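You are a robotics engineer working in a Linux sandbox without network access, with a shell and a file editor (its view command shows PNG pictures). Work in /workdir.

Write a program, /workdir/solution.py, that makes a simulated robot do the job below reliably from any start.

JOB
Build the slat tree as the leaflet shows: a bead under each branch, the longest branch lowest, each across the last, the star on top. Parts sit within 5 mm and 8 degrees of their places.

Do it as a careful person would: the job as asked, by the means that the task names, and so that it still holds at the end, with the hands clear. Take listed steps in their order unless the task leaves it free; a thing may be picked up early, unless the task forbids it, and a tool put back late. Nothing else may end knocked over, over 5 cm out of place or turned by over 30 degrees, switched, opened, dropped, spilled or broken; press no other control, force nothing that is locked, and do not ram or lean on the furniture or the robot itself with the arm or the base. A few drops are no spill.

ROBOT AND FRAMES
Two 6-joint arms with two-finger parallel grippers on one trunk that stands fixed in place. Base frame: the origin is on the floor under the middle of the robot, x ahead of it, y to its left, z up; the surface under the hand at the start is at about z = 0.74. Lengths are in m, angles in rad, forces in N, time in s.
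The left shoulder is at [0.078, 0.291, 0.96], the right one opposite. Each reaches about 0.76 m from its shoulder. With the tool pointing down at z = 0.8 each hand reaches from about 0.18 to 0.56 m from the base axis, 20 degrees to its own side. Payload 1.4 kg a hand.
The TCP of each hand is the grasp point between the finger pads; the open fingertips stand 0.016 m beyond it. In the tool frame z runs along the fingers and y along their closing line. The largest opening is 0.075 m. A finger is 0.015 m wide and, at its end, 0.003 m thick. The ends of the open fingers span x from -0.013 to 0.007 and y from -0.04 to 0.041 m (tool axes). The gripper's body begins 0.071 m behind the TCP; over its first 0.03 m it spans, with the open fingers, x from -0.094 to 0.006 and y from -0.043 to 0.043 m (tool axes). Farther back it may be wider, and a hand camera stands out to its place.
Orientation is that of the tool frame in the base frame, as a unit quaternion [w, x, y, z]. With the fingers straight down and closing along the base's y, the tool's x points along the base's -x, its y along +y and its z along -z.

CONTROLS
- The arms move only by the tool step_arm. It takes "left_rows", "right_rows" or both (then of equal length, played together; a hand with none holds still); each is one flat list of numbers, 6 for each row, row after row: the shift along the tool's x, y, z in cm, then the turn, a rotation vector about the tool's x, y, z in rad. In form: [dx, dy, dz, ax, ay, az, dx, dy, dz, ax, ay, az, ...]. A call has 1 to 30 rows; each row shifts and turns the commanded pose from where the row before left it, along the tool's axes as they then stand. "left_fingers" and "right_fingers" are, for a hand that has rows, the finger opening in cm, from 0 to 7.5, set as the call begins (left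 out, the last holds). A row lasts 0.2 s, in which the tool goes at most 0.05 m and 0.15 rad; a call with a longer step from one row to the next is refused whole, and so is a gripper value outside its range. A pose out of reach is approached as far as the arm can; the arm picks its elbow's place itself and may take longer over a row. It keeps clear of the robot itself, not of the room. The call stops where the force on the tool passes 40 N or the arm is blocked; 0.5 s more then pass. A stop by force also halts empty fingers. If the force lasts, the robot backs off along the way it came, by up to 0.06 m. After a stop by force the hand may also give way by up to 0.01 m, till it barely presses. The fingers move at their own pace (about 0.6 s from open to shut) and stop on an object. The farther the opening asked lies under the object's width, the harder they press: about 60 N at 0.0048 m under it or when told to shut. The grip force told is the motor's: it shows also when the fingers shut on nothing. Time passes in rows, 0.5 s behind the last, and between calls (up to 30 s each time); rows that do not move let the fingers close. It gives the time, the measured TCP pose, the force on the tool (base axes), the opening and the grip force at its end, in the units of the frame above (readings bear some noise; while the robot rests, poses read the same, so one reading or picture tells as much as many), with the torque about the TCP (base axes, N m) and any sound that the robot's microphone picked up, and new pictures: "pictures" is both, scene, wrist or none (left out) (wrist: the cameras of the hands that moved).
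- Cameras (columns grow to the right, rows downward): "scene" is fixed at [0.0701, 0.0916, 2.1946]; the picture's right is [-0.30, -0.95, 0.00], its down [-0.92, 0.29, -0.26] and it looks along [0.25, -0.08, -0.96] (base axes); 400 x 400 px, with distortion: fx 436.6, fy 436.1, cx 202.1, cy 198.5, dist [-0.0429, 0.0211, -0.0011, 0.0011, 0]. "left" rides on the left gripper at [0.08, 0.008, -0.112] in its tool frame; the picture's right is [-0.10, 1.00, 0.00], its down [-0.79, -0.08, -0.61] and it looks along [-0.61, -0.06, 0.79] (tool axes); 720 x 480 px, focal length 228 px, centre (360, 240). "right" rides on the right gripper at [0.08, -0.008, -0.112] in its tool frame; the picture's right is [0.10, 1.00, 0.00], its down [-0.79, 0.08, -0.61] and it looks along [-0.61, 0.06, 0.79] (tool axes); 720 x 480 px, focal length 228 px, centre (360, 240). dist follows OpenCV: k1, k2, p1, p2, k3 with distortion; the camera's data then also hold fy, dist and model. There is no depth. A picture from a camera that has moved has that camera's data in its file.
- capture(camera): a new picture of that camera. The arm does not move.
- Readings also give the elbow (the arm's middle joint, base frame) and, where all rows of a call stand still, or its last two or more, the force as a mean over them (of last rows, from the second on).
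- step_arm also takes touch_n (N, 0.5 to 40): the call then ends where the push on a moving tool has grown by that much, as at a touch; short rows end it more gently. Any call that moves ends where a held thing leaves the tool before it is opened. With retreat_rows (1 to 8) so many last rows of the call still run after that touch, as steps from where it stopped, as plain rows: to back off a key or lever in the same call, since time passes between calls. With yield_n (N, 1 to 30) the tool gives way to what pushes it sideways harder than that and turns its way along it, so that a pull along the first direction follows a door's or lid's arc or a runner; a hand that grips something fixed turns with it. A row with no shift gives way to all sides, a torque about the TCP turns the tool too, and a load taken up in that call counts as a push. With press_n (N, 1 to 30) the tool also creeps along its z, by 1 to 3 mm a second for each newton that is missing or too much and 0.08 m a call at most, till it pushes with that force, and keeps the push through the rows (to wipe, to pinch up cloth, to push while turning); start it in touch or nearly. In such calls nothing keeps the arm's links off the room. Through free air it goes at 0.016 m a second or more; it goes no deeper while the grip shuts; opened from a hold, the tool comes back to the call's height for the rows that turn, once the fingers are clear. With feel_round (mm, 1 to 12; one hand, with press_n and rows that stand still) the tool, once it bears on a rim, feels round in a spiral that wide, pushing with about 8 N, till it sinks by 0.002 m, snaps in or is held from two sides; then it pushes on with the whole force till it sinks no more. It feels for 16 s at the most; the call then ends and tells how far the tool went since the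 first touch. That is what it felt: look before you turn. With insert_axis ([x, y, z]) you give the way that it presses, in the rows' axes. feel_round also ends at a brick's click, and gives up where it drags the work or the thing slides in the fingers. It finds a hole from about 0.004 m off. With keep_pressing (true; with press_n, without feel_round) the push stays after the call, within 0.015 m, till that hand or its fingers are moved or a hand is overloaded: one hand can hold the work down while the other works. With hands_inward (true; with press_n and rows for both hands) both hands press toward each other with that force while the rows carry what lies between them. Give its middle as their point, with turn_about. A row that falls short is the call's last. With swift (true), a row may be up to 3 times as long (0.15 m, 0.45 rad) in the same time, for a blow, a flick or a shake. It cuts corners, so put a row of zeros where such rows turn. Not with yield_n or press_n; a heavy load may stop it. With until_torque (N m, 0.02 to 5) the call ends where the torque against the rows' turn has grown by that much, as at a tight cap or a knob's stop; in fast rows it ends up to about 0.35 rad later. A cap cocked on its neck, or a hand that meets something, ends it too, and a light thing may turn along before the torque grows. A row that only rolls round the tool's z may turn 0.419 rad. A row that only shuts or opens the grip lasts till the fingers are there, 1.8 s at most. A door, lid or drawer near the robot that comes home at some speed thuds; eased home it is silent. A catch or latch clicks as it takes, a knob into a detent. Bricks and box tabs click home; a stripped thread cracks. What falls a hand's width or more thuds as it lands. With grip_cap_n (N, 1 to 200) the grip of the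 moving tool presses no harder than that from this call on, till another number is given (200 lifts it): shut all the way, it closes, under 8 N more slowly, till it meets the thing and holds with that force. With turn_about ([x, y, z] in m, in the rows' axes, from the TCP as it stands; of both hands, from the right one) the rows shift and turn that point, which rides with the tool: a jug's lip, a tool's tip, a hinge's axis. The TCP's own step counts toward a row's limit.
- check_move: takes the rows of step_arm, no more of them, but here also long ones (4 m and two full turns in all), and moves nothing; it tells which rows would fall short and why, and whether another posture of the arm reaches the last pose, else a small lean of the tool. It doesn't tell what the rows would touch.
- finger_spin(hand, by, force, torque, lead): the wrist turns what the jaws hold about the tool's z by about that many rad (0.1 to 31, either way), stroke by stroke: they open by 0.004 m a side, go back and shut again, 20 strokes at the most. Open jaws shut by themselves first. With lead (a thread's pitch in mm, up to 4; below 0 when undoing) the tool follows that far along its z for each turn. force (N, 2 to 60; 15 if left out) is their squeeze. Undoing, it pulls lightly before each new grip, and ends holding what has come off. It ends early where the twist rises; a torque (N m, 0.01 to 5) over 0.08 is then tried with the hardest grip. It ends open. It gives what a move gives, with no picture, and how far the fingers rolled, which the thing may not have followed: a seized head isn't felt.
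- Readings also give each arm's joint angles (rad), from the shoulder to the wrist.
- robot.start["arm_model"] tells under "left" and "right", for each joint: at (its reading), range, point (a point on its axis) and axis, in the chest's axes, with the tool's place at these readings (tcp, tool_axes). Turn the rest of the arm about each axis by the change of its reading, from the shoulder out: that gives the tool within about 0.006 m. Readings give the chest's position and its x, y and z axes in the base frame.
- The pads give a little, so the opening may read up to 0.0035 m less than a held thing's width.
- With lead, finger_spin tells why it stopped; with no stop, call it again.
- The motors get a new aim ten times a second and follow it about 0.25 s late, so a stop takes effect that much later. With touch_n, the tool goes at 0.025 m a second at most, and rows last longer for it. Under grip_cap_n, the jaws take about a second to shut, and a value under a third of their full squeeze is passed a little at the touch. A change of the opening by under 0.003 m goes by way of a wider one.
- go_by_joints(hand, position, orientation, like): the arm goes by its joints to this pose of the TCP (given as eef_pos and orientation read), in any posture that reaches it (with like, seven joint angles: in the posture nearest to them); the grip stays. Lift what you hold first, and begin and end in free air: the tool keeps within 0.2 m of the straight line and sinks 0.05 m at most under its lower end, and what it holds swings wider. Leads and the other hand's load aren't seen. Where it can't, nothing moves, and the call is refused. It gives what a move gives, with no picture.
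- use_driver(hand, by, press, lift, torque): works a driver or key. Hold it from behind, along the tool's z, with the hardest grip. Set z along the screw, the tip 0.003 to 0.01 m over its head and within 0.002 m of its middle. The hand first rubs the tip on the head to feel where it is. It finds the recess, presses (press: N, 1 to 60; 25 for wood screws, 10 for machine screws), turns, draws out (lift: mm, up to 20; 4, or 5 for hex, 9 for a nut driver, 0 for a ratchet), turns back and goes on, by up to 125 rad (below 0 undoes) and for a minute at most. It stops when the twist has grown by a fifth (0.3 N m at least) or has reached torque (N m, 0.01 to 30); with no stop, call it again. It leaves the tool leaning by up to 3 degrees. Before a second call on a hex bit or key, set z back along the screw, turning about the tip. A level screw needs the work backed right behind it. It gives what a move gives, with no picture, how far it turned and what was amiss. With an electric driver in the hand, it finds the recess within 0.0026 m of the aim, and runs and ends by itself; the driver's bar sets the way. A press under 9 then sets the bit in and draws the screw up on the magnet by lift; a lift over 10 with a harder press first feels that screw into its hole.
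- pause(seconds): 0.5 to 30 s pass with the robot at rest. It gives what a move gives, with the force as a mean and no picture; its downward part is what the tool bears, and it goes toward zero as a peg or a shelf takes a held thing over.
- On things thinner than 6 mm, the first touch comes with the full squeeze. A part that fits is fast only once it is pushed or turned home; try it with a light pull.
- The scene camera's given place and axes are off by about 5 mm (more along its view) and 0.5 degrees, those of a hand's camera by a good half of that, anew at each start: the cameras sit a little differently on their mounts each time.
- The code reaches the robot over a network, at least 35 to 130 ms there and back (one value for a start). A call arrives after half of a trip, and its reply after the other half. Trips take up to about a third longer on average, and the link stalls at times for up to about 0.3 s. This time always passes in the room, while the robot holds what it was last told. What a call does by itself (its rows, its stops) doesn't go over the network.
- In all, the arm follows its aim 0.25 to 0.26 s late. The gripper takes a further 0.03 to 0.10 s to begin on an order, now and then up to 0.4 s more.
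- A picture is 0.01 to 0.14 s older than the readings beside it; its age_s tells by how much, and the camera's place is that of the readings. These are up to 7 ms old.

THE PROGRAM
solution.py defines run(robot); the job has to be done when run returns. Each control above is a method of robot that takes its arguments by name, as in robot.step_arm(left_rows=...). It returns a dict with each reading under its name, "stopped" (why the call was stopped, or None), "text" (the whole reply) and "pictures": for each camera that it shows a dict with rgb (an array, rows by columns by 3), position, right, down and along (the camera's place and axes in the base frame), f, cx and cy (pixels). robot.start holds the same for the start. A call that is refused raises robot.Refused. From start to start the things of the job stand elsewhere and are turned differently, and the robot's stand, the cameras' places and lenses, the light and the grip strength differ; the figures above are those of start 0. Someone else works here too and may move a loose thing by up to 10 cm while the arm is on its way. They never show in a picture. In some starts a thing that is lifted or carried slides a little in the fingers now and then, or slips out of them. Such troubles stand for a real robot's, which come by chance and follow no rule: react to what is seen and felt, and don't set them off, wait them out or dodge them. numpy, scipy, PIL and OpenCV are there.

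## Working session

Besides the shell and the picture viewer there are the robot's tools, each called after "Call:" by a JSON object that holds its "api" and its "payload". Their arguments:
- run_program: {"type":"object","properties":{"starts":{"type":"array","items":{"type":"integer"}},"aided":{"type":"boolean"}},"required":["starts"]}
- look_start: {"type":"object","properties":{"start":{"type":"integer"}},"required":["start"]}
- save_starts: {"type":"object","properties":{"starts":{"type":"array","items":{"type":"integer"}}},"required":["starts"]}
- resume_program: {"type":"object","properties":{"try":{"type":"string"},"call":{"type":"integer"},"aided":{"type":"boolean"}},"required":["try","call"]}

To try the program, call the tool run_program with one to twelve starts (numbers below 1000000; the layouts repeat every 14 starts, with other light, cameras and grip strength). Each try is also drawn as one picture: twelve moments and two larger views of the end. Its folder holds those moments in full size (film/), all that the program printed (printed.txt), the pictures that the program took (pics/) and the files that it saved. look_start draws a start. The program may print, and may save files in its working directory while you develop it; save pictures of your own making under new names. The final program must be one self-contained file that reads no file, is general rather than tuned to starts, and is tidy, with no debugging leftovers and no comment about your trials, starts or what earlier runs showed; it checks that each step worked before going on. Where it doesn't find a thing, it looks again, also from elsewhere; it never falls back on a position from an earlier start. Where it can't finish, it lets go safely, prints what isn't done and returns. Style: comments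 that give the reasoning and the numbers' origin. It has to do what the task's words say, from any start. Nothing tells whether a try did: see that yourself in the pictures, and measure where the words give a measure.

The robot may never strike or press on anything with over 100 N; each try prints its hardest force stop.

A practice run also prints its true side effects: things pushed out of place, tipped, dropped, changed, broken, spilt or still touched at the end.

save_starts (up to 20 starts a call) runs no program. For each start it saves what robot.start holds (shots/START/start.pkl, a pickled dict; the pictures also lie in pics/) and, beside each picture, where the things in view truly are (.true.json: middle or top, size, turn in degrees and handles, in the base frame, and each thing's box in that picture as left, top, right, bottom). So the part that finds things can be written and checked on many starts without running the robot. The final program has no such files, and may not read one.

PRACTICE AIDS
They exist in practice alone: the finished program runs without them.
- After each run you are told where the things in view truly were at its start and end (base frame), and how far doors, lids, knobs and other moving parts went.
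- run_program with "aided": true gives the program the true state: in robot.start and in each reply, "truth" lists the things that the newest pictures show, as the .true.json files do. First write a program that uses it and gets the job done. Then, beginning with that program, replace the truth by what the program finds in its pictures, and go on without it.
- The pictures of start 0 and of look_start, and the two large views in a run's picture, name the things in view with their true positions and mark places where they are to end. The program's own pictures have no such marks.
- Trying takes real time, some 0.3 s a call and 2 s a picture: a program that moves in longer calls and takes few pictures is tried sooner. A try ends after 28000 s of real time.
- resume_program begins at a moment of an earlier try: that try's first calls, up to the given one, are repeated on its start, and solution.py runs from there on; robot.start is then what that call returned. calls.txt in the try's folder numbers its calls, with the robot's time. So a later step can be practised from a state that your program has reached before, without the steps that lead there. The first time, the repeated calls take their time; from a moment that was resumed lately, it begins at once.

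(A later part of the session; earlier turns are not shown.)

```bash
cd /workdir; cat src/c_arm.py dev/e3.py dev/rec.py
```

```text
# ---------------------------------------------------------------- the arms

JOINTS = [0, 1, 3, 4, 5, 6]  # of the seven readings, the third belongs to no real joint
# Link sizes, as arm_model gives them: the two shoulder axes lie 0.02 m apart, then come
# upper arm, forearm, the wrist's link and the TCP's place from the wrist's last two axes.
SHOULDER, UPPER_ARM, FOREARM, WRIST = 0.02, 0.264, np.array([0.245, 0, 0.06]), 0.074
TCP_OFFSET = np.array([0.044, 0, 0.1663])
LINK_MASSES = (1.2, 1.0, 0.45, 0.4, 0.6)  # rough, in kg: the calibration scales their effect
LINK_SOLIDS = (Solid(box((-0.035, 0.035), (-0.045, 0.045), (0, 0.30))),
               Solid(box((-0.03, 0.28), (-0.04, 0.04), (0.025, 0.095))),
               Solid(box((-0.03, 0.105), (-0.035, 0.035), (-0.03, 0.10))))
# Gripper body (the task's figures), wrist motor, and the camera with its rod, in tool axes.
HAND_SOLIDS = [Solid(box((-0.094, 0.006), (-0.05, 0.05), (-0.101, -0.071))),
               Solid(box((-0.09, -0.014), (-0.03, 0.03), (-0.17, -0.10)))]
CAMERA_SOLIDS = [Solid(box((-0.012, 0.012), (-0.02, 0.02), (-0.022, 0)) @ rot_y(38 * DEG) + [0.08, 0, -0.112]),
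                 Solid(box((-0.014, 0.08), (-0.012, 0.012), (-0.135, -0.118)))]
# A fingertip's outline as its camera sees it; y counts outward from the pad.
FINGER_LINE = np.array([[5.5, 19.6, -40], [5.5, 7.7, -11.6], [5.5, 2.8, 15.7],
                        [5.5, 0.45, 15.7], [-9.0, 0.45, 15.7], [-39.0, 0.45, -30]]) / 1000
FINGER_SOLIDS = {side: [Solid(*(box((back, 0.0055), (0, side * thick), [z]) for back, thick, z in pair))
                        for pair in (((-0.009, 0.003, 0.0157), (-0.027, 0.008, -0.012)),
                                     ((-0.027, 0.008, -0.012), (-0.052, 0.024, -0.05)),
                                     ((-0.052, 0.024, -0.05), (-0.094, 0.036, -0.074)))]
                 for side in (-1, 1)}

# What lies between the motors' readings and the true pose, as (usual value, spread): the
# joints' zeros; their give under gravity (per N m), play under gravity and give under
# friction; the tilt and shift of the arm's foot; the camera's seat. The spreads cover the
# task's "some millimetres and 2 to 6 degrees"; the survey fits all of it anew.
ERRORS = {"zero": (np.zeros(6), np.array([0.4, 0.8, 0.8, 3, 2.5, 2.5]) * DEG),
          "sag": (np.array([0, 0.04, 0.06, 0.22, 0.03, 0]) * DEG, np.array([0, 0.03, 0.07, 0.12, 0.1, 0]) * DEG),
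          "play": (np.array([0, 0, 0, 0.1, 0.13, 0]) * DEG, np.array([0, 0, 0, 0.08, 0.07, 0]) * DEG),
          "drag": (np.array([-0.1, -0.13, -0.12, -0.09, -0.2, -0.08]), np.full(6, 0.05)),
          "foot": (np.array([0, -0.9 * DEG, 0, 0, 0, 0]), np.r_[0.4 * DEG, 0.5 * DEG, 0, 0.012, 0.006, 0.008]),
          "camera": (np.zeros(6), np.repeat([0.25 * DEG, 0.003], 3))}
ERROR_MEAN, ERROR_SPREAD = (np.array([pair[i] for pair in ERRORS.values()]) for i in (0, 1))


def hand_pieces(tool, opening, camera=True):
    fingers = [(solid, shifted(tool, tool[:3, 1] * side * opening / 2))
               for side, solids in FINGER_SOLIDS.items() for solid in solids]
    return fingers + [(solid, tool) for solid in HAND_SOLIDS + CAMERA_SOLIDS * camera]


class Posture:
    """One reading of an arm, with all that its true pose depends on."""

    def __init__(self, arm, reply):
        w, x, y, z = reply[arm.name + "_orientation"]
        self.read = pose(Rotation.from_quat([x, y, z, w]).as_matrix(), reply[arm.name + "_eef_pos"])
        self.q = np.array(reply[arm.name + "_joint angles"])[JOINTS]
        self.opening = reply[arm.name + "_gripper_width"]
        self.force = np.array(reply[arm.name + "_contact_force"])
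        self.torque = arm.gravity(self.q)
        self.fine = inv(arm.frames(self.q)[-1]) @ self.read  # the pose has more digits than the angles
        self.lag = np.zeros(6)


class Arm:
    def __init__(self, name, start):
        self.name, self.side = name, 1 if name == "left" else -1
        model = start["arm_model"][name]
        self.limits = np.array(model["range"])[JOINTS]
        self.foot = np.array(start["chest position"]) + np.array(model["point"][0]) * [1, 1, 0]
        self.now = Posture(self, start)
        self.aim, self.aim_q = self.now.read, self.now.q  # rows count from the commanded pose
        picture = start["pictures"][name]
        axes = Rotation.from_matrix(np.array([picture[k] for k in ("right", "down", "along")]).T)
        self.given_mount = inv(self.now.read) @ pose(axes.as_matrix(), picture["position"])
        self.x = np.zeros(ERROR_MEAN.size)
        self.white = None
        self.held, self.in_hand = None, None  # the part in the fingers and its pose in tool axes
        self.update()

    def update(self):
        self.errors = dict(zip(ERRORS, ERROR_MEAN + ERROR_SPREAD * self.x.reshape(-1, 6)))
        self.base = pose(p=self.foot) @ nudge(self.errors["foot"]) @ pose(p=-self.foot)
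        self.mount = self.given_mount @ nudge(self.errors["camera"])

    def frames(self, q):
        """Frames of upper arm, forearm, wrist and tool for these joint angles."""
        R = rot_z(-self.side * q[0])
        upper = pose(R @ rot_y(q[1]), self.foot + SHOULDER * R[:, 0])
        fore = upper @ pose(rot_y(q[2] - math.pi / 2), UPPER_ARM * UP)
        wrist = fore @ pose(rot_y(q[3]), FOREARM)
        R = rot_z(self.side * (q[4] - math.pi / 2)) @ rot_x(-self.side * q[5]) @ rot_y(math.pi / 2)
        return upper, fore, wrist, wrist @ pose(R, R @ TCP_OFFSET + [WRIST, 0, 0])

    def solve(self, tool):
        """Joint angles (elbow up) for a tool pose, and how much of the arm's length is to spare."""
        R = tool[:3, :3]
        x, y, z = tool[:3, 3] - R @ TCP_OFFSET - self.foot
        bearing = math.atan2(y, x)
        R = rot_z(-bearing) @ R
        pitch = math.pi / 2 + math.atan2(-R[0, 2], -R[2, 2])
        swing = math.asin(max(-1, min(1, R[1, 2])))
        R = (rot_y(pitch) @ rot_z(swing)).T @ R
        out, up = math.hypot(x, y) - SHOULDER - WRIST * math.cos(pitch), z + WRIST * math.sin(pitch)
        a, b, span = UPPER_ARM, norm(FOREARM), math.hypot(out, up)
        raised = math.atan2(up, out) + math.acos(min(1, (a * a + span * span - b * b) / (2 * a * span)))
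        fore = (math.atan2(up - a * math.sin(raised), out - a * math.cos(raised))
                - math.atan2(FOREARM[2], FOREARM[0]))
        q = np.array([-self.side * bearing, math.pi / 2 - raised, raised - fore, pitch + fore,
                      math.pi / 2 + self.side * swing, -self.side * math.atan2(R[2, 1], R[1, 1])])
        return q, a + b - span

    def gravity(self, q):
        """The torque of the arm's weight about each joint."""
        upper, fore, wrist, tool = self.frames(q)
        joints = [upper[:3, 3], fore[:3, 3], wrist[:3, 3], apply(tool, -TCP_OFFSET)]
        centres = np.array([(a + b) / 2 for a, b in zip(joints, joints[1:])]
                           + [joints[3] + d * tool[:3, 2] for d in (0.016, 0.076)])
        torque = np.zeros(6)
        for j, axis in enumerate([upper[:3, 1]] * 3 + [self.side * wrist[:3, 2]]):
            lever = np.dot(LINK_MASSES[j:], centres[j:] - joints[j])
            torque[j + 1] = 9.8 * (lever[0] * axis[1] - lever[1] * axis[0])
        return torque

    def slack(self, torque):
        """True joint angles less the motors', at rest."""
        return self.errors["zero"] + self.errors["sag"] * torque + self.errors["play"] * np.tanh(torque / 0.1)

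    def true_tool(self, posture):
        q = posture.q + self.slack(posture.torque) + self.errors["drag"] * posture.lag
        return self.base @ self.frames(q)[-1] @ posture.fine

    @property
    def tool(self):
        return self.true_tool(self.now)

    def motors_for(self, tool):
        """Motor angles that truly bring the tool there, and the room left to the arm's limits.

        Room is in rad; 1 mm of length to spare counts as 0.01 rad.
        """
        q, spare = self.solve(inv(self.base) @ tool)
        if spare < 0:
            return q, 10 * spare
        q = q - self.slack(self.gravity(q))
        return q, min(10 * spare, (q - self.limits[:, 0]).min(), (self.limits[:, 1] - q).min())

    def true_frames(self, q):
        return [self.base @ T for T in self.frames(q + self.slack(self.gravity(q)))]

    def pieces(self, q=None):
        """The arm's solids and those of what it holds, at these motor angles or as it stands."""
        *links, tool = self.true_frames(self.now.q if q is None else q)
        load = [(solid, tool @ self.in_hand) for solid in self.held.shape.solids] if self.held else []
        return list(zip(LINK_SOLIDS, links)) + hand_pieces(tool, self.now.opening) + load


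SURVEY=[(0.30,0.17,0.98,0,0),(0.37,0.25,0.99,0,10),(0.29,0.42,0.97,0,0),(0.47,0.45,1.0,20,20),(0.48,0.30,0.97,70,5),(0.45,0.14,1.0,80,40),(0.50,0.15,1.0,0,40),(0.45,0.14,0.88,35,30),(0.50,0.33,0.90,0,20),(0.36,0.42,0.91,-70,15),(0.24,0.28,0.95,80,0)]
def run(robot):
    arms=[Arm(n,robot.start) for n in('left','right')]
    for i,(x,y,z,yaw,lean) in enumerate(SURVEY):
        Q=[a.motors_for(pose(hand_axes(-a.side*yaw*DEG,lean*DEG),[x,a.side*y,z])) for a in arms]
        assert min(q[1] for q in Q)>0.03,(i,Q)
        n=int(max(abs(q[0]-a.aim_q).sum() for q,a in zip(Q,arms))/0.13)+1
        n=min(n+1,28);args={}
        for a,(q,_) in zip(arms,Q):
            rows=[]
            for qq in list(np.linspace(a.aim_q,q,n+1)[1:])+[q]*2:
                T=a.frames(qq)[-1];D=inv(a.aim)@T;a.aim=T;rows+=[*(D[:3,3]*100),*rotvec(D[:3,:3])]
            a.aim_q=q;args[a.name+'_rows']=[float(v) for v in rows];args[a.name+'_fingers']=7.5 if i%3==1 else 1.0
        r=robot.step_arm(**args,pictures='wrist')
        if r['stopped']:print(i,r['stopped'])

# ---- dev only: record replies
import pickle as _pk, time as _tm
class _Rec:
    def __init__(s,robot):
        s.r=robot;s.start=robot.start;s.Refused=robot.Refused;s.log=[('start',{},s.slim(robot.start))];s.last=robot.start
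    def slim(s,r):
        r=dict(r);r['pictures']={k:{a:b for a,b in p.items() if a!='rgb'} for k,p in (r.get('pictures') or {}).items()};return r
    def __getattr__(s,n):
        def f(**k):
            try: r=getattr(s.r,n)(**k)
            except s.Refused as e:
                s.log.append((n,k,str(e)));raise
            s.log.append((n,k,s.slim(r)));s.last=r;return r
        return f
_run=run
def run(robot):
    global REC
    REC=_Rec(robot)
    try:_run(REC)
    finally:_pk.dump(REC.log,open('log.pkl','wb'))
```

```bash
cd /workdir; cat dev/vis0.py dev/f1.py; cat mm.py; cat shots/0/pics/*left*.true.json | head -c 1500; ls shots/0 shots/0/pics
```

```text
from kin import *
F=227.7;C0=np.array([359.5,239.5])
def fk(q,h,full=False):
    sg=1 if h=='left' else -1
    R=Rz(-sg*q[0]);p0=np.array([0.06,0.3*sg,0.96]);y=R[:,1]
    p1=p0+R[:,0]*0.02;R1=R@Ry(q[1]);p2=p1+R1[:,2]*0.264
    R2=R1@Ry(q[2]-np.pi/2);p3=p2+R2@[0.245,0,0.06]
    R3=R2@Ry(q[3]);p4=p3+R3[:,0]*0.074
    R4=R3@Rz(sg*(q[4]-np.pi/2));R5=R4@Rx(-sg*q[5])@Ry(np.pi/2)
    T=pose(R5,p4+R5@[0.044,0,0.1663])
    if full: return T,np.array([p0,p1,p2,p3,p4,p4]),np.array([[0,0,-sg],y,y,y,sg*R3[:,2],-sg*R4[:,0]])
    return T
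def ramp(x,a,b): return np.clip((x-a)/(b-a),0,1)
def apply(T,P): return P@T[:3,:3].T+T[:3,3]
def proj(Q): return Q[...,:2]/np.maximum(Q[...,2:],1e-3)*F+C0
def campose(p):
    u,_,vt=np.linalg.svd(np.array([p['right'],p['down'],p['along']]).T);return pose(u@vt,p['position'])
def chroma(rgb):
    L=np.log(cv2.GaussianBlur(rgb.astype(np.float32),(0,0),0.6)+4)
    return np.dstack([L[...,0]-L[...,1],L[...,1]-L[...,2]])
def white(p):
    g=np.array([[x,y,.74] for x in np.arange(.3,.7,.01) for y in np.arange(-.35,.4,.01)]);U=proj(apply(inv(campose(p)),g)).astype(int)
    U=U[(U[:,0]>0)&(U[:,0]<720)&(U[:,1]>0)&(U[:,1]<480)]
    l=p['rgb'][U[:,1],U[:,0]].max(1);ok=(l>np.percentile(l,30))&(l<235)
    return np.median(chroma(p['rgb'])[U[:,1],U[:,0]][ok],0)
def member(kind,a,b):
    if kind=='branch': return ramp(-a,0.03,0.13)*ramp(b,0.0,0.1)
    if kind=='bead': return ramp(a+0.3*b,0.06,0.18)*ramp(a-0.36*b,-0.01,0.02)
    if kind=='trunk': return ramp(a,0.04,0.15)*ramp(a-0.62*b,-0.02,0.03)
    if kind=='star': return ramp(b,0.2,0.6)*ramp(a,0.03,0.1)
class View:
    def __init__(s,r,h,w):
        p=r['pictures'][h];s.rgb=p['rgb'];s.h=h;s.read=campose(p);s.T=s.read.copy();s.q=np.array(r[h+'_joint angles'])[J];s.r=r
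        s.maps=np.dstack([s.rgb.astype(np.float32)@np.float32([.299,.587,.114]),chroma(s.rgb)-w.astype(np.float32)])
SH=dict(tip=0.012,bR=0.0135,btop=0.0107,bh=0.008,hole=0.0055,ch=0.004,ce=0.003,w=0.012,t=0.006)
def solid(kind,L,S=SH):
    if kind=='branch':
        return np.array([[sx*x,y,z] for sx in(1,-1) for x,y in((L/2,0),(L/2-S['tip'],S['w']),(L/2-S['tip'],-S['w'])) for z in(S['t'],-S['t'])])
    if kind=='bead':
        a=np.arange(32)*np.pi/16
        return np.vstack([np.c_[r*np.cos(a),r*np.sin(a),0*a+0.008*u] for u in np.linspace(-1,1,7) for r in[np.sqrt(S['bR']**2-(S['bR']**2-S['btop']**2)*u*u)]])
    if kind=='trunk':
        return np.array([[sx*w,sy*w,sz*z] for sx in(1,-1) for sy in(1,-1) for sz in(1,-1) for w,z in((.005,.1185-S['ch']),(S['ce'],.1185))])
def ring(kind,S=SH):
    if kind=='branch': return np.array([[x*S['hole'],y*S['hole'],S['t']] for x,y in((1,1),(-1,1),(-1,-1),(1,-1))])
    a=np.arange(32)*np.pi/16
    return np.c_[S['bh']*np.cos(a),S['bh']*np.sin(a),0*a+.008]
def outline(P,T,gap=3):
    Q=apply(T,P)
    if Q[:,2].min()<0.01: return None
    U=proj(Q);i=cv2.convexHull(U.astype(np.float32),returnPoints=False)[:,0];j=np.roll(i,-1)
    d=U[j]-U[i];l=np.linalg.norm(d,axis=1)+1e-9;c=np.r_[0,np.cumsum(l)]
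    s=np.arange(gap/2,c[-1],max(gap,c[-1]/300));k=np.searchsorted(c,s)-1;t=(s-c[k])/l[k]
    i,j=i[k],j[k];u=U[i]+d[k]*t[:,None];t=t*Q[i,2]/(t*Q[i,2]+(1-t)*Q[j,2])
    n=np.c_[d[k,1],-d[k,0]]/l[k,None]
    ok=(u>4).all(1)&(u<[715,475]).all(1)
    return i[ok],j[ok],t[ok],u[ok],n[ok]
def peak(g,k):
    r=np.arange(len(g));k=np.clip(k,1,g.shape[1]-2);a,b,c=g[r,k-1],g[r,k],g[r,k+1]
    return k+np.clip(0.5*(a-c)/np.minimum(a-2*b+c,-1e-6),-1,1)
def edges(v,kind,u,n,reach):
    s=np.arange(-reach-3,reach+3.01,0.5);xy=(u[:,None]+n[:,None]*s[None,:,None]).astype(np.float32)
    tg=np.float32(n[:,None,::-1]*[1,-1])
    pr=sum(cv2.remap(v.maps,xy+tg*o,None,cv2.INTER_CUBIC,borderMode=cv2.BORDER_REPLICATE) for o in(-1,0,1))/3
    Y=pr[...,0];g=(Y[:,7:-5]-Y[:,5:-7]);s=s[6:-6];r=np.arange(len(u))
    if kind=='hole':
        k=g.argmax(1);return s[0]+0.5*peak(g,k),(g[r,k]>8)&(k>0)&(k<len(s)-1)
    m=member(kind,pr[...,1],pr[...,2]);c=np.cumsum(m,1)
    step=((c[:,5:-7]-c[:,:-12])-(c[:,11:-1]-c[:,6:-6]))/5
    k=(step-0.1*abs(s)/reach).argmax(1);ok=step[r,k]>0.35
    g=abs(g);k2=(g*np.exp(-0.5*((s-s[k][:,None])/1.3)**2)).argmax(1)
    return np.where(g[r,k2]>5,s[0]+0.5*peak(g,k2),s[0]+0.5*peak(step,k)),ok
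def delta(x): return pose(rot(x[:3]),x[3:])
from vis0 import *
np.set_printoptions(precision=2,suppress=True,linewidth=190)
def line(s):
    t1,t2,t3,zk,xe,xf,zt,x0,y0=s/1000
    return np.array([[x0,t3,-.04],[x0,t2,zk],[x0,t1,zt],[x0,y0,zt],[xe,y0,zt],[xf,y0,-.03]])
seg=[(0,t) for t in np.linspace(.1,.85,10)]+[(1,t) for t in np.linspace(.2,.9,8)]+[(2,t) for t in (.4,.5,.6)]+[(3,t) for t in (.3,.5,.7)]+[(4,t) for t in np.linspace(.1,1,14)]
I=np.array([a for a,b in seg]);Tt=np.array([b for a,b in seg])[:,None]
def pts(s,w):
    L=line(s)+[0,w/2,0];P=L[I]+(L[I+1]-L[I])*Tt;D=(L[I+1]-L[I])
    return np.vstack([P,P*[1,-1,1]]),np.vstack([D,-D*[1,-1,1]])
G=[]
for st in range(28):
    r=pickle.load(open(f'../shots/{st}/start.pkl','rb'))
    for h in('left','right'):
        rs=[r]
        if st in(0,5,3,12): rs+=[e['r'] for e in pickle.load(open(f'../runs/003_start{st}/log.pkl','rb'))[1:] if e['h']==h]
        Ms=[inv(read_pose(x,h))@campose(x['pictures'][h]) for x in rs]
        G.append(dict(st=st,h=h,x=np.zeros(6),Ms=Ms,ims=[(x['pictures'][h]['rgb'].astype(np.float32)@np.float32([.299,.587,.114]),x[h+'_gripper_width']) for x in rs]))
M={}
for h in('left','right'):
    A=np.array([m for g in G if g['h']==h for m in g['Ms']]);m=A.mean(0);u,_,vt=np.linalg.svd(m[:3,:3]);M[h]=pose(u@vt,m[:3,3]);print(h,rotvec(M[h][:3,:3]).round(5).tolist(),M[h][:3,3].round(5).tolist(),A[:,:3,3].std(0)*1e3)
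s=np.array([3,9,28,-8,-4,-35,16,7,0.]);s0=s.copy()
for it,reach in enumerate((10,10,5,3,3,2,2,2,2,2)):
    for g in G:
        T=inv(M[g['h']]@delta(g['x']));d=[]
        for Y,w in g['ims']:
            P,D=pts(s,w);u=proj(apply(T,P));t=proj(apply(T,P+D*.01))-u;n=t[:,::-1]*[-1,1]/np.linalg.norm(t,axis=1)[:,None]
            ss=np.arange(-reach-.5,reach+.51,.5);pr=cv2.remap(Y,(u[:,None]+n[:,None]*ss[:,None]).astype(np.float32),None,cv2.INTER_CUBIC)
            gr=pr[:,2:]-pr[:,:-2];k=gr.argmax(1);d.append((w,u+n*(-reach+.5*peak(gr,k))[:,None],n*(gr.max(1)>8)[:,None]/len(g['ims'])**.25))
        g['d']=d
    def res(g,x,s):
        T=inv(M[g['h']]@delta(x))
        return np.concatenate([((proj(apply(T,pts(s,w)[0]))-U)*N).sum(1) for w,U,N in g['d']]+[x/np.repeat([.0035,.0025],3)*.6])
    for g in G: g['x']=least_squares(lambda x:res(g,x,s),g['x'],loss='soft_l1',f_scale=.5).x
    # variable projection step on the shape
    A=[];b=[]
    for g in G:
        r0=res(g,g['x'],s);w=1/np.sqrt(1+(r0/.5)**2)**.5;w[-6:]=1
        Jx=np.array([(res(g,g['x']+e*1e-6,s)-r0)/1e-6 for e in np.eye(6)]).T*w[:,None];Js=np.array([(res(g,g['x'],s+e*1e-3)-r0)/1e-3 for e in np.eye(9)]).T*w[:,None]
        pj=lambda y:y-Jx@np.linalg.lstsq(Jx,y,rcond=None)[0]
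        A.append(pj(Js));b.append(pj(r0*w))
    s=s-np.linalg.lstsq(np.vstack(A+[np.eye(9)*.1]),np.concatenate(b+[(s-s0)*.1]),rcond=None)[0]
    print(s,np.median(abs(np.concatenate(b))))
X=np.array([g['x'] for g in G]);print(X.mean(0)*1e3,X.std(0)*1e3)
for g in G:
    if len(g['ims'])>1: print(g['st'],g['h'],np.degrees(g['x'][:3]),g['x'][3:]*1e3)
import sys,cv2,numpy as np
# usage: mm.py out cols scale crop(x0,y0,x1,y1|-) files...   (rotates wrist pictures by 180)
out,cols,sc,crop=sys.argv[1],int(sys.argv[2]),float(sys.argv[3]),sys.argv[4]
ims=[]
for f in sys.argv[5:]:
    im=cv2.imread(f)
    if im.shape[1]==720: im=im[::-1,::-1]
    if crop!='-':
        x0,y0,x1,y1=map(int,crop.split(','));im=im[y0:y1,x0:x1]
    im=cv2.resize(im,None,fx=sc,fy=sc,interpolation=cv2.INTER_CUBIC if sc>1 else cv2.INTER_AREA)
    cv2.putText(im,f.split('/')[-1],(3,12),0,0.45,(0,255,255),1)
    ims.append(im)
H=max(i.shape[0] for i in ims);W=max(i.shape[1] for i in ims)
ims=[cv2.copyMakeBorder(i,0,H-i.shape[0],0,W-i.shape[1],0) for i in ims]
while len(ims)%cols: ims.append(ims[0]*0)
cv2.imwrite(out,np.vstack([np.hstack(ims[i:i+cols]) for i in range(0,len(ims),cols)]))
{"time_s": 0.0, "things": [{"name": "log slice stand", "centre": [0.518, 0.029, 0.758], "size": [0.124, 0.124, 0.036], "yaw": -176.0, "tilt": 0, "foot_top_z": [0.74, 0.776], "box": [264, 225, 331, 282]}, {"name": "square tree trunk", "centre": [0.435, -0.256, 0.749], "size": [0.01, 0.01, 0.237], "yaw": -87.0, "tilt": 90, "foot_top_z": [0.744, 0.754], "box": [85, 169, 181, 274]}, {"name": "tree bead", "centre": [0.292, -0.122, 0.748], "size": [0.027, 0.027, 0.016], "yaw": 94.0, "tilt": 0, "foot_top_z": [0.74, 0.756], "box": [153, 137, 177, 156]}, {"name": "tree branch", "centre": [0.377, 0.33, 0.75], "size": [0.18, 0.024, 0.012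], "yaw": -86.0, "tilt": 0, "foot_top_z": [0.744, 0.756], "box": [402, 161, 513, 191]}, {"name": "tree bead", "centre": [0.311, 0.038, 0.748], "size": [0.027, 0.027, 0.016], "yaw": 173.0, "tilt": 0, "foot_top_z": [0.74, 0.756], "box": [264, 141, 283, 160]}, {"name": "tree branch", "centre": [0.519, 0.144, 0.746], "size": [0.158, 0.024, 0.012], "yaw": 177.0, "tilt": 0, "foot_top_z": [0.74, 0.752], "box": [347, 214, 360, 275]}, {"name": "tree bead", "centre": [0.333, -0.324, 0.752], "size": [0.027, 0.027, 0.016], "yaw": -24.0, "tilt": 0, "foot_top_z": [0.744, 0.76], "box": [44, 175, 72, 192]}, {"name": "tree branch", "centre": [0.269, 0.272, 0.75], "size": [0.136, 0.024, 0.012], "yaw": -86.0, "tilt": 0, "foot_top_z": [0.744, 0.756], "box": [380, 88, 480, 123]}, {"name": "tree bead", "centre": [0.348, -0.029, 0.748], "size": [0.027, 0.027, 0.016], "yaw": -1shots/0:
pics
start.pkl

shots/0/pics:
000_left.json
000_left.png
000_left.true.json
000_right.json
000_right.png
000_right.true.json
000_scene.json
000_scene.png
000_scene.true.json
```

Call:
{"api": "run_program", "payload": {"starts": [0,1,2,3,4,5,6], "aided": true}}

```text
start 0: the program ran to its end; ended at 47 s after 11 calls; force stops 0; side effects: none; picture: runs/005_start0/film.png
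truly, at the start (base frame, m): log slice stand middle [0.518, 0.029, 0.758], turned -176.0 degrees; square tree trunk middle [0.435, -0.256, 0.749], turned -87.0 degrees; tree bead middle [0.292, -0.122, 0.748], turned 94.0 degrees; tree branch middle [0.377, 0.33, 0.75], turned -86.0 degrees; tree bead middle [0.311, 0.038, 0.748], turned 173.0 degrees; tree branch middle [0.519, 0.144, 0.746], turned 177.0 degrees; tree bead middle [0.333, -0.324, 0.752], turned -24.0 degrees; tree branch middle [0.269, 0.272, 0.75], turned -86.0 degrees; tree bead middle [0.348, -0.029, 0.748], turned -113.0 degrees; tree branch middle [0.671, 0.334, 0.746], turned -55.0 degrees; tree bead middle [0.355, -0.147, 0.748], turned -111.0 degrees; tree branch middle [0.251, 0.049, 0.746], turned -113.0 degrees; tree bead middle [0.35, -0.382, 0.752], turned 177.0 degrees; tree branch middle [0.301, 0.394, 0.75], turned 43.0 degrees; tree bead middle [0.55, -0.412, 0.752], turned -91.0 degrees; tree branch middle [0.329, 0.487, 0.746], turned -63.0 degrees
truly, at the end (base frame, m): log slice stand middle [0.518, 0.029, 0.758], turned -176.0 degrees; square tree trunk middle [0.435, -0.256, 0.749], turned -87.0 degrees; tree bead middle [0.292, -0.122, 0.748], turned 94.0 degrees; tree branch middle [0.377, 0.33, 0.75], turned -86.0 degrees; tree bead middle [0.311, 0.038, 0.748], turned 173.0 degrees; tree branch middle [0.519, 0.144, 0.746], turned 177.0 degrees; tree bead middle [0.333, -0.324, 0.752], turned -24.0 degrees; tree branch middle [0.269, 0.272, 0.75], turned -86.0 degrees; tree bead middle [0.348, -0.029, 0.748], turned -113.0 degrees; tree branch middle [0.671, 0.334, 0.746], turned -55.0 degrees; tree bead middle [0.355, -0.147, 0.748], turned -111.0 degrees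; tree branch middle [0.251, 0.049, 0.746], turned -113.0 degrees; tree bead middle [0.35, -0.382, 0.752], turned 177.0 degrees; tree branch middle [0.301, 0.394, 0.75], turned 43.0 degrees; tree bead middle [0.55, -0.412, 0.752], turned -91.0 degrees; tree branch middle [0.329, 0.487, 0.746], turned -63.0 degrees

start 1: the program ran to its end; ended at 45 s after 11 calls; force stops 0; side effects: none; picture: runs/005_start1/film.png
truly, at the start (base frame, m): log slice stand middle [0.4, 0.018, 0.758], turned -128.0 degrees; square tree trunk middle [0.463, -0.141, 0.749], turned -90.0 degrees; tree bead middle [0.274, -0.287, 0.748], turned -49.0 degrees; tree branch middle [0.433, 0.183, 0.746], turned -179.0 degrees; tree bead middle [0.329, -0.307, 0.752], turned -122.0 degrees; tree branch middle [0.708, 0.383, 0.746], turned -63.0 degrees; tree bead middle [0.545, -0.319, 0.752], turned -92.0 degrees; tree branch middle [0.333, 0.335, 0.75], turned -90.0 degrees; tree bead middle [0.264, -0.034, 0.748], turned -53.0 degrees; tree branch middle [0.542, 0.351, 0.75], turned -80.0 degrees; tree bead middle [0.559, -0.194, 0.752], turned -110.0 degrees; tree branch middle [0.598, 0.17, 0.746], turned 71.0 degrees; tree bead middle [0.383, -0.187, 0.752], turned 39.0 degrees; tree branch middle [0.456, 0.31, 0.75], turned 123.0 degrees; tree bead middle [0.408, -0.267, 0.752], turned 58.0 degrees; tree branch middle [0.558, 0.057, 0.746], turned -56.0 degrees
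truly, at the end (base frame, m): log slice stand middle [0.4, 0.018, 0.758], turned -128.0 degrees; square tree trunk middle [0.463, -0.141, 0.749], turned -90.0 degrees; tree bead middle [0.274, -0.287, 0.748], turned -49.0 degrees; tree branch middle [0.433, 0.183, 0.746], turned -179.0 degrees; tree bead middle [0.329, -0.307, 0.752], turned -122.0 degrees; tree branch middle [0.708, 0.383, 0.746], turned -63.0 degrees; tree bead middle [0.545, -0.319, 0.752], turned -92.0 degrees; tree branch middle [0.333, 0.335, 0.75], turned -90.0 degrees; tree bead middle [0.264, -0.034, 0.748], turned -53.0 degrees; tree branch middle [0.542, 0.351, 0.75], turned -80.0 degrees; tree bead middle [0.559, -0.194, 0.752], turned -110.0 degrees; tree branch middle [0.598, 0.17, 0.746], turned 71.0 degrees; tree bead middle [0.383, -0.187, 0.752], turned 39.0 degrees; tree branch middle [0.456, 0.31, 0.75], turned 123.0 degrees; tree bead middle [0.408, -0.267, 0.752], turned 58.0 degrees; tree branch middle [0.558, 0.057, 0.746], turned -56.0 degrees

start 2: the program ran to its end; ended at 47 s after 11 calls; force stops 0; side effects: none; picture: runs/005_start2/film.png
truly, at the start (base frame, m): log slice stand middle [0.432, -0.081, 0.758], turned -90.0 degrees; square tree trunk middle [0.345, -0.3, 0.749], turned -90.0 degrees; tree bead middle [0.241, -0.133, 0.748], turned -87.0 degrees; tree branch middle [0.274, 0.243, 0.75], turned 105.0 degrees; tree bead middle [0.339, -0.486, 0.752], turned 179.0 degrees; tree branch middle [0.457, 0.275, 0.75], turned -90.0 degrees; tree bead middle [0.191, -0.148, 0.748], turned 115.0 degrees; tree branch middle [0.176, 0.201, 0.746], turned -91.0 degrees; tree bead middle [0.304, -0.621, 0.748], turned 56.0 degrees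; tree branch middle [0.401, 0.295, 0.75], turned -90.0 degrees; tree bead middle [0.158, -0.482, 0.748], turned 158.0 degrees; tree branch middle [0.428, 0.15, 0.75], turned 5.0 degrees; tree bead middle [0.227, -0.218, 0.748], turned 61.0 degrees; tree branch middle [0.223, 0.414, 0.746], turned -145.0 degrees; tree bead middle [0.299, -0.367, 0.752], turned -1.0 degrees; tree branch middle [0.262, 0.019, 0.746], turned -134.0 degrees
truly, at the end (base frame, m): log slice stand middle [0.432, -0.081, 0.758], turned -90.0 degrees; square tree trunk middle [0.345, -0.3, 0.749], turned -90.0 degrees; tree bead middle [0.241, -0.133, 0.748], turned -87.0 degrees; tree branch middle [0.274, 0.243, 0.75], turned 105.0 degrees; tree bead middle [0.339, -0.486, 0.752], turned 179.0 degrees; tree branch middle [0.457, 0.275, 0.75], turned -90.0 degrees; tree bead middle [0.191, -0.148, 0.748], turned 115.0 degrees; tree branch middle [0.176, 0.201, 0.746], turned -91.0 degrees; tree bead middle [0.304, -0.621, 0.748], turned 56.0 degrees; tree branch middle [0.401, 0.295, 0.75], turned -90.0 degrees; tree bead middle [0.158, -0.482, 0.748], turned 158.0 degrees; tree branch middle [0.428, 0.15, 0.75], turned 5.0 degrees; tree bead middle [0.227, -0.218, 0.748], turned 61.0 degrees; tree branch middle [0.223, 0.414, 0.746], turned -145.0 degrees; tree bead middle [0.299, -0.367, 0.752], turned -1.0 degrees; tree branch middle [0.262, 0.019, 0.746], turned -134.0 degrees

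start 3: the program ran to its end; ended at 47 s after 11 calls; force stops 0; side effects: none; picture: runs/005_start3/film.png
truly, at the start (base frame, m): log slice stand middle [0.396, 0.017, 0.758], turned 97.0 degrees; square tree trunk middle [0.493, -0.316, 0.749], turned -86.0 degrees; tree bead middle [0.511, 0.019, 0.748], turned -87.0 degrees; tree branch middle [0.433, 0.302, 0.75], turned -85.0 degrees; tree bead middle [0.553, -0.189, 0.748], turned 58.0 degrees; tree branch middle [0.541, 0.351, 0.75], turned -85.0 degrees; tree bead middle [0.332, -0.149, 0.748], turned -31.0 degrees; tree branch middle [0.281, 0.035, 0.746], turned -85.0 degrees; tree bead middle [0.306, -0.092, 0.748], turned 21.0 degrees; tree branch middle [0.483, 0.366, 0.75], turned -85.0 degrees; tree bead middle [0.551, -0.112, 0.748], turned 139.0 degrees; tree branch middle [0.543, 0.226, 0.75], turned -152.0 degrees; tree bead middle [0.429, -0.099, 0.748], turned 151.0 degrees; tree branch middle [0.351, 0.4, 0.75], turned -158.0 degrees; tree bead middle [0.264, -0.286, 0.748], turned 47.0 degrees; tree branch middle [0.758, 0.25, 0.746], turned 5.0 degrees
truly, at the end (base frame, m): log slice stand middle [0.396, 0.017, 0.758], turned 97.0 degrees; square tree trunk middle [0.493, -0.316, 0.749], turned -86.0 degrees; tree bead middle [0.511, 0.019, 0.748], turned -87.0 degrees; tree branch middle [0.433, 0.302, 0.75], turned -85.0 degrees; tree bead middle [0.553, -0.189, 0.748], turned 58.0 degrees; tree branch middle [0.541, 0.351, 0.75], turned -85.0 degrees; tree bead middle [0.332, -0.149, 0.748], turned -31.0 degrees; tree branch middle [0.281, 0.035, 0.746], turned -85.0 degrees; tree bead middle [0.306, -0.092, 0.748], turned 21.0 degrees; tree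 branch middle [0.483, 0.366, 0.75], turned -85.0 degrees; tree bead middle [0.551, -0.112, 0.748], turned 139.0 degrees; tree branch middle [0.543, 0.226, 0.75], turned -152.0 degrees; tree bead middle [0.429, -0.099, 0.748], turned 151.0 degrees; tree branch middle [0.351, 0.4, 0.75], turned -158.0 degrees; tree bead middle [0.264, -0.286, 0.748], turned 47.0 degrees; tree branch middle [0.758, 0.25, 0.746], turned 5.0 degrees

start 4: the program ran to its end; ended at 48 s after 11 calls; force stops 0; side effects: none; picture: runs/005_start4/film.png
truly, at the start (base frame, m): log slice stand middle [0.44, -0.012, 0.758], turned 144.0 degrees; square tree trunk middle [0.408, -0.308, 0.749], turned -90.0 degrees; tree bead middle [0.476, -0.142, 0.748], turned -21.0 degrees; tree branch middle [0.653, 0.283, 0.746], turned 100.0 degrees; tree bead middle [0.252, -0.593, 0.748], turned -157.0 degrees; tree branch middle [0.507, 0.275, 0.75], turned -90.0 degrees; tree bead middle [0.286, -0.153, 0.748], turned -156.0 degrees; tree branch middle [0.291, 0.254, 0.75], turned -84.0 degrees; tree bead middle [0.568, -0.042, 0.748], turned 45.0 degrees; tree branch middle [0.412, 0.296, 0.75], turned -73.0 degrees; tree bead middle [0.225, -0.236, 0.748], turned -56.0 degrees; tree branch middle [0.451, 0.163, 0.75], turned -90.0 degrees; tree bead middle [0.454, -0.392, 0.752], turned 0.0 degrees; tree branch middle [0.385, 0.166, 0.75], turned 76.0 degrees; tree bead middle [0.285, -0.048, 0.748], turned -168.0 degrees; tree branch middle [0.357, 0.43, 0.746], turned -51.0 degrees
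truly, at the end (base frame, m): log slice stand middle [0.44, -0.012, 0.758], turned 144.0 degrees; square tree trunk middle [0.408, -0.308, 0.749], turned -90.0 degrees; tree bead middle [0.476, -0.142, 0.748], turned -21.0 degrees; tree branch middle [0.653, 0.283, 0.746], turned 100.0 degrees; tree bead middle [0.252, -0.593, 0.748], turned -157.0 degrees; tree branch middle [0.507, 0.275, 0.75], turned -90.0 degrees; tree bead middle [0.286, -0.153, 0.748], turned -156.0 degrees; tree branch middle [0.291, 0.254, 0.75], turned -84.0 degrees; tree bead middle [0.568, -0.042, 0.748], turned 45.0 degrees; tree branch middle [0.412, 0.296, 0.75], turned -73.0 degrees; tree bead middle [0.225, -0.236, 0.748], turned -56.0 degrees; tree branch middle [0.451, 0.163, 0.75], turned -90.0 degrees; tree bead middle [0.454, -0.392, 0.752], turned 0.0 degrees; tree branch middle [0.385, 0.166, 0.75], turned 76.0 degrees; tree bead middle [0.285, -0.048, 0.748], turned -168.0 degrees; tree branch middle [0.357, 0.43, 0.746], turned -51.0 degrees

start 5: the program ran to its end; ended at 47 s after 11 calls; force stops 0; side effects: none; picture: runs/005_start5/film.png
truly, at the start (base frame, m): log slice stand middle [0.41, 0.001, 0.758], turned -7.0 degrees; square tree trunk middle [0.494, -0.148, 0.749], turned -90.0 degrees; tree bead middle [0.685, 0.133, 0.748], turned -42.0 degrees; tree branch middle [0.488, 0.354, 0.75], turned -93.0 degrees; tree bead middle [0.686, -0.335, 0.748], turned 131.0 degrees; tree branch middle [0.748, 0.389, 0.746], turned -67.0 degrees; tree bead middle [0.418, -0.319, 0.752], turned 104.0 degrees; tree branch middle [0.395, 0.366, 0.75], turned -146.0 degrees; tree bead middle [0.69, -0.009, 0.748], turned -66.0 degrees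; tree branch middle [0.608, 0.361, 0.75], turned -78.0 degrees; tree bead middle [0.627, -0.24, 0.752], turned 131.0 degrees; tree branch middle [0.619, 0.07, 0.746], turned -173.0 degrees; tree bead middle [0.559, -0.29, 0.752], turned -29.0 degrees; tree branch middle [0.424, 0.56, 0.746], turned 126.0 degrees; tree bead middle [0.606, 0.004, 0.748], turned 51.0 degrees; tree branch middle [0.338, 0.155, 0.746], turned 66.0 degrees
truly, at the end (base frame, m): log slice stand middle [0.41, 0.001, 0.758], turned -7.0 degrees; square tree trunk middle [0.494, -0.148, 0.749], turned -90.0 degrees; tree bead middle [0.685, 0.133, 0.748], turned -42.0 degrees; tree branch middle [0.488, 0.354, 0.75], turned -93.0 degrees; tree bead middle [0.686, -0.335, 0.748], turned 131.0 degrees; tree branch middle [0.748, 0.389, 0.746], turned -67.0 degrees; tree bead middle [0.418, -0.319, 0.752], turned 104.0 degrees; tree branch middle [0.395, 0.366, 0.75], turned -146.0 degrees; tree bead middle [0.69, -0.009, 0.748], turned -66.0 degrees; tree branch middle [0.608, 0.361, 0.75], turned -78.0 degrees; tree bead middle [0.627, -0.24, 0.752], turned 131.0 degrees; tree branch middle [0.619, 0.07, 0.746], turned -173.0 degrees; tree bead middle [0.559, -0.29, 0.752], turned -29.0 degrees; tree branch middle [0.424, 0.56, 0.746], turned 126.0 degrees; tree bead middle [0.606, 0.004, 0.748], turned 51.0 degrees; tree branch middle [0.338, 0.155, 0.746], turned 66.0 degrees

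start 6: the program ran to its end; ended at 45 s after 11 calls; force stops 0; side effects: none; picture: runs/005_start6/film.png
truly, at the start (base frame, m): log slice stand middle [0.483, -0.013, 0.758], turned -167.0 degrees; square tree trunk middle [0.388, -0.218, 0.749], turned -92.0 degrees; tree bead middle [0.345, -0.345, 0.752], turned -179.0 degrees; tree branch middle [0.391, 0.351, 0.75], turned -86.0 degrees; tree bead middle [0.27, -0.378, 0.752], turned -85.0 degrees; tree branch middle [0.694, 0.408, 0.746], turned -122.0 degrees; tree bead middle [0.413, -0.339, 0.752], turned -28.0 degrees; tree branch middle [0.282, 0.294, 0.75], turned -86.0 degrees; tree bead middle [0.313, -0.111, 0.748], turned -44.0 degrees; tree branch middle [0.335, 0.304, 0.75], turned -80.0 degrees; tree bead middle [0.269, 0.041, 0.748], turned -18.0 degrees; tree branch middle [0.334, 0.101, 0.746], turned -79.0 degrees; tree bead middle [0.601, -0.24, 0.748], turned -33.0 degrees; tree branch middle [0.459, 0.266, 0.75], turned 59.0 degrees; tree bead middle [0.502, -0.435, 0.752], turned 26.0 degrees; tree branch middle [0.25, 0.114, 0.746], turned 7.0 degrees
truly, at the end (base frame, m): log slice stand middle [0.483, -0.013, 0.758], turned -167.0 degrees; square tree trunk middle [0.388, -0.218, 0.749], turned -92.0 degrees; tree bead middle [0.345, -0.345, 0.752], turned -179.0 degrees; tree branch middle [0.391, 0.351, 0.75], turned -86.0 degrees; tree bead middle [0.27, -0.378, 0.752], turned -85.0 degrees; tree branch middle [0.694, 0.408, 0.746], turned -122.0 degrees; tree bead middle [0.413, -0.339, 0.752], turned -28.0 degrees; tree branch middle [0.282, 0.294, 0.75], turned -86.0 degrees; tree bead middle [0.313, -0.111, 0.748], turned -44.0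 degrees; tree branch middle [0.335, 0.304, 0.75], turned -80.0 degrees; tree bead middle [0.269, 0.041, 0.748], turned -18.0 degrees; tree branch middle [0.334, 0.101, 0.746], turned -79.0 degrees; tree bead middle [0.601, -0.24, 0.748], turned -33.0 degrees; tree branch middle [0.459, 0.266, 0.75], turned 59.0 degrees; tree bead middle [0.502, -0.435, 0.752], turned 26.0 degrees; tree branch middle [0.25, 0.114, 0.746], turned 7.0 degrees
```

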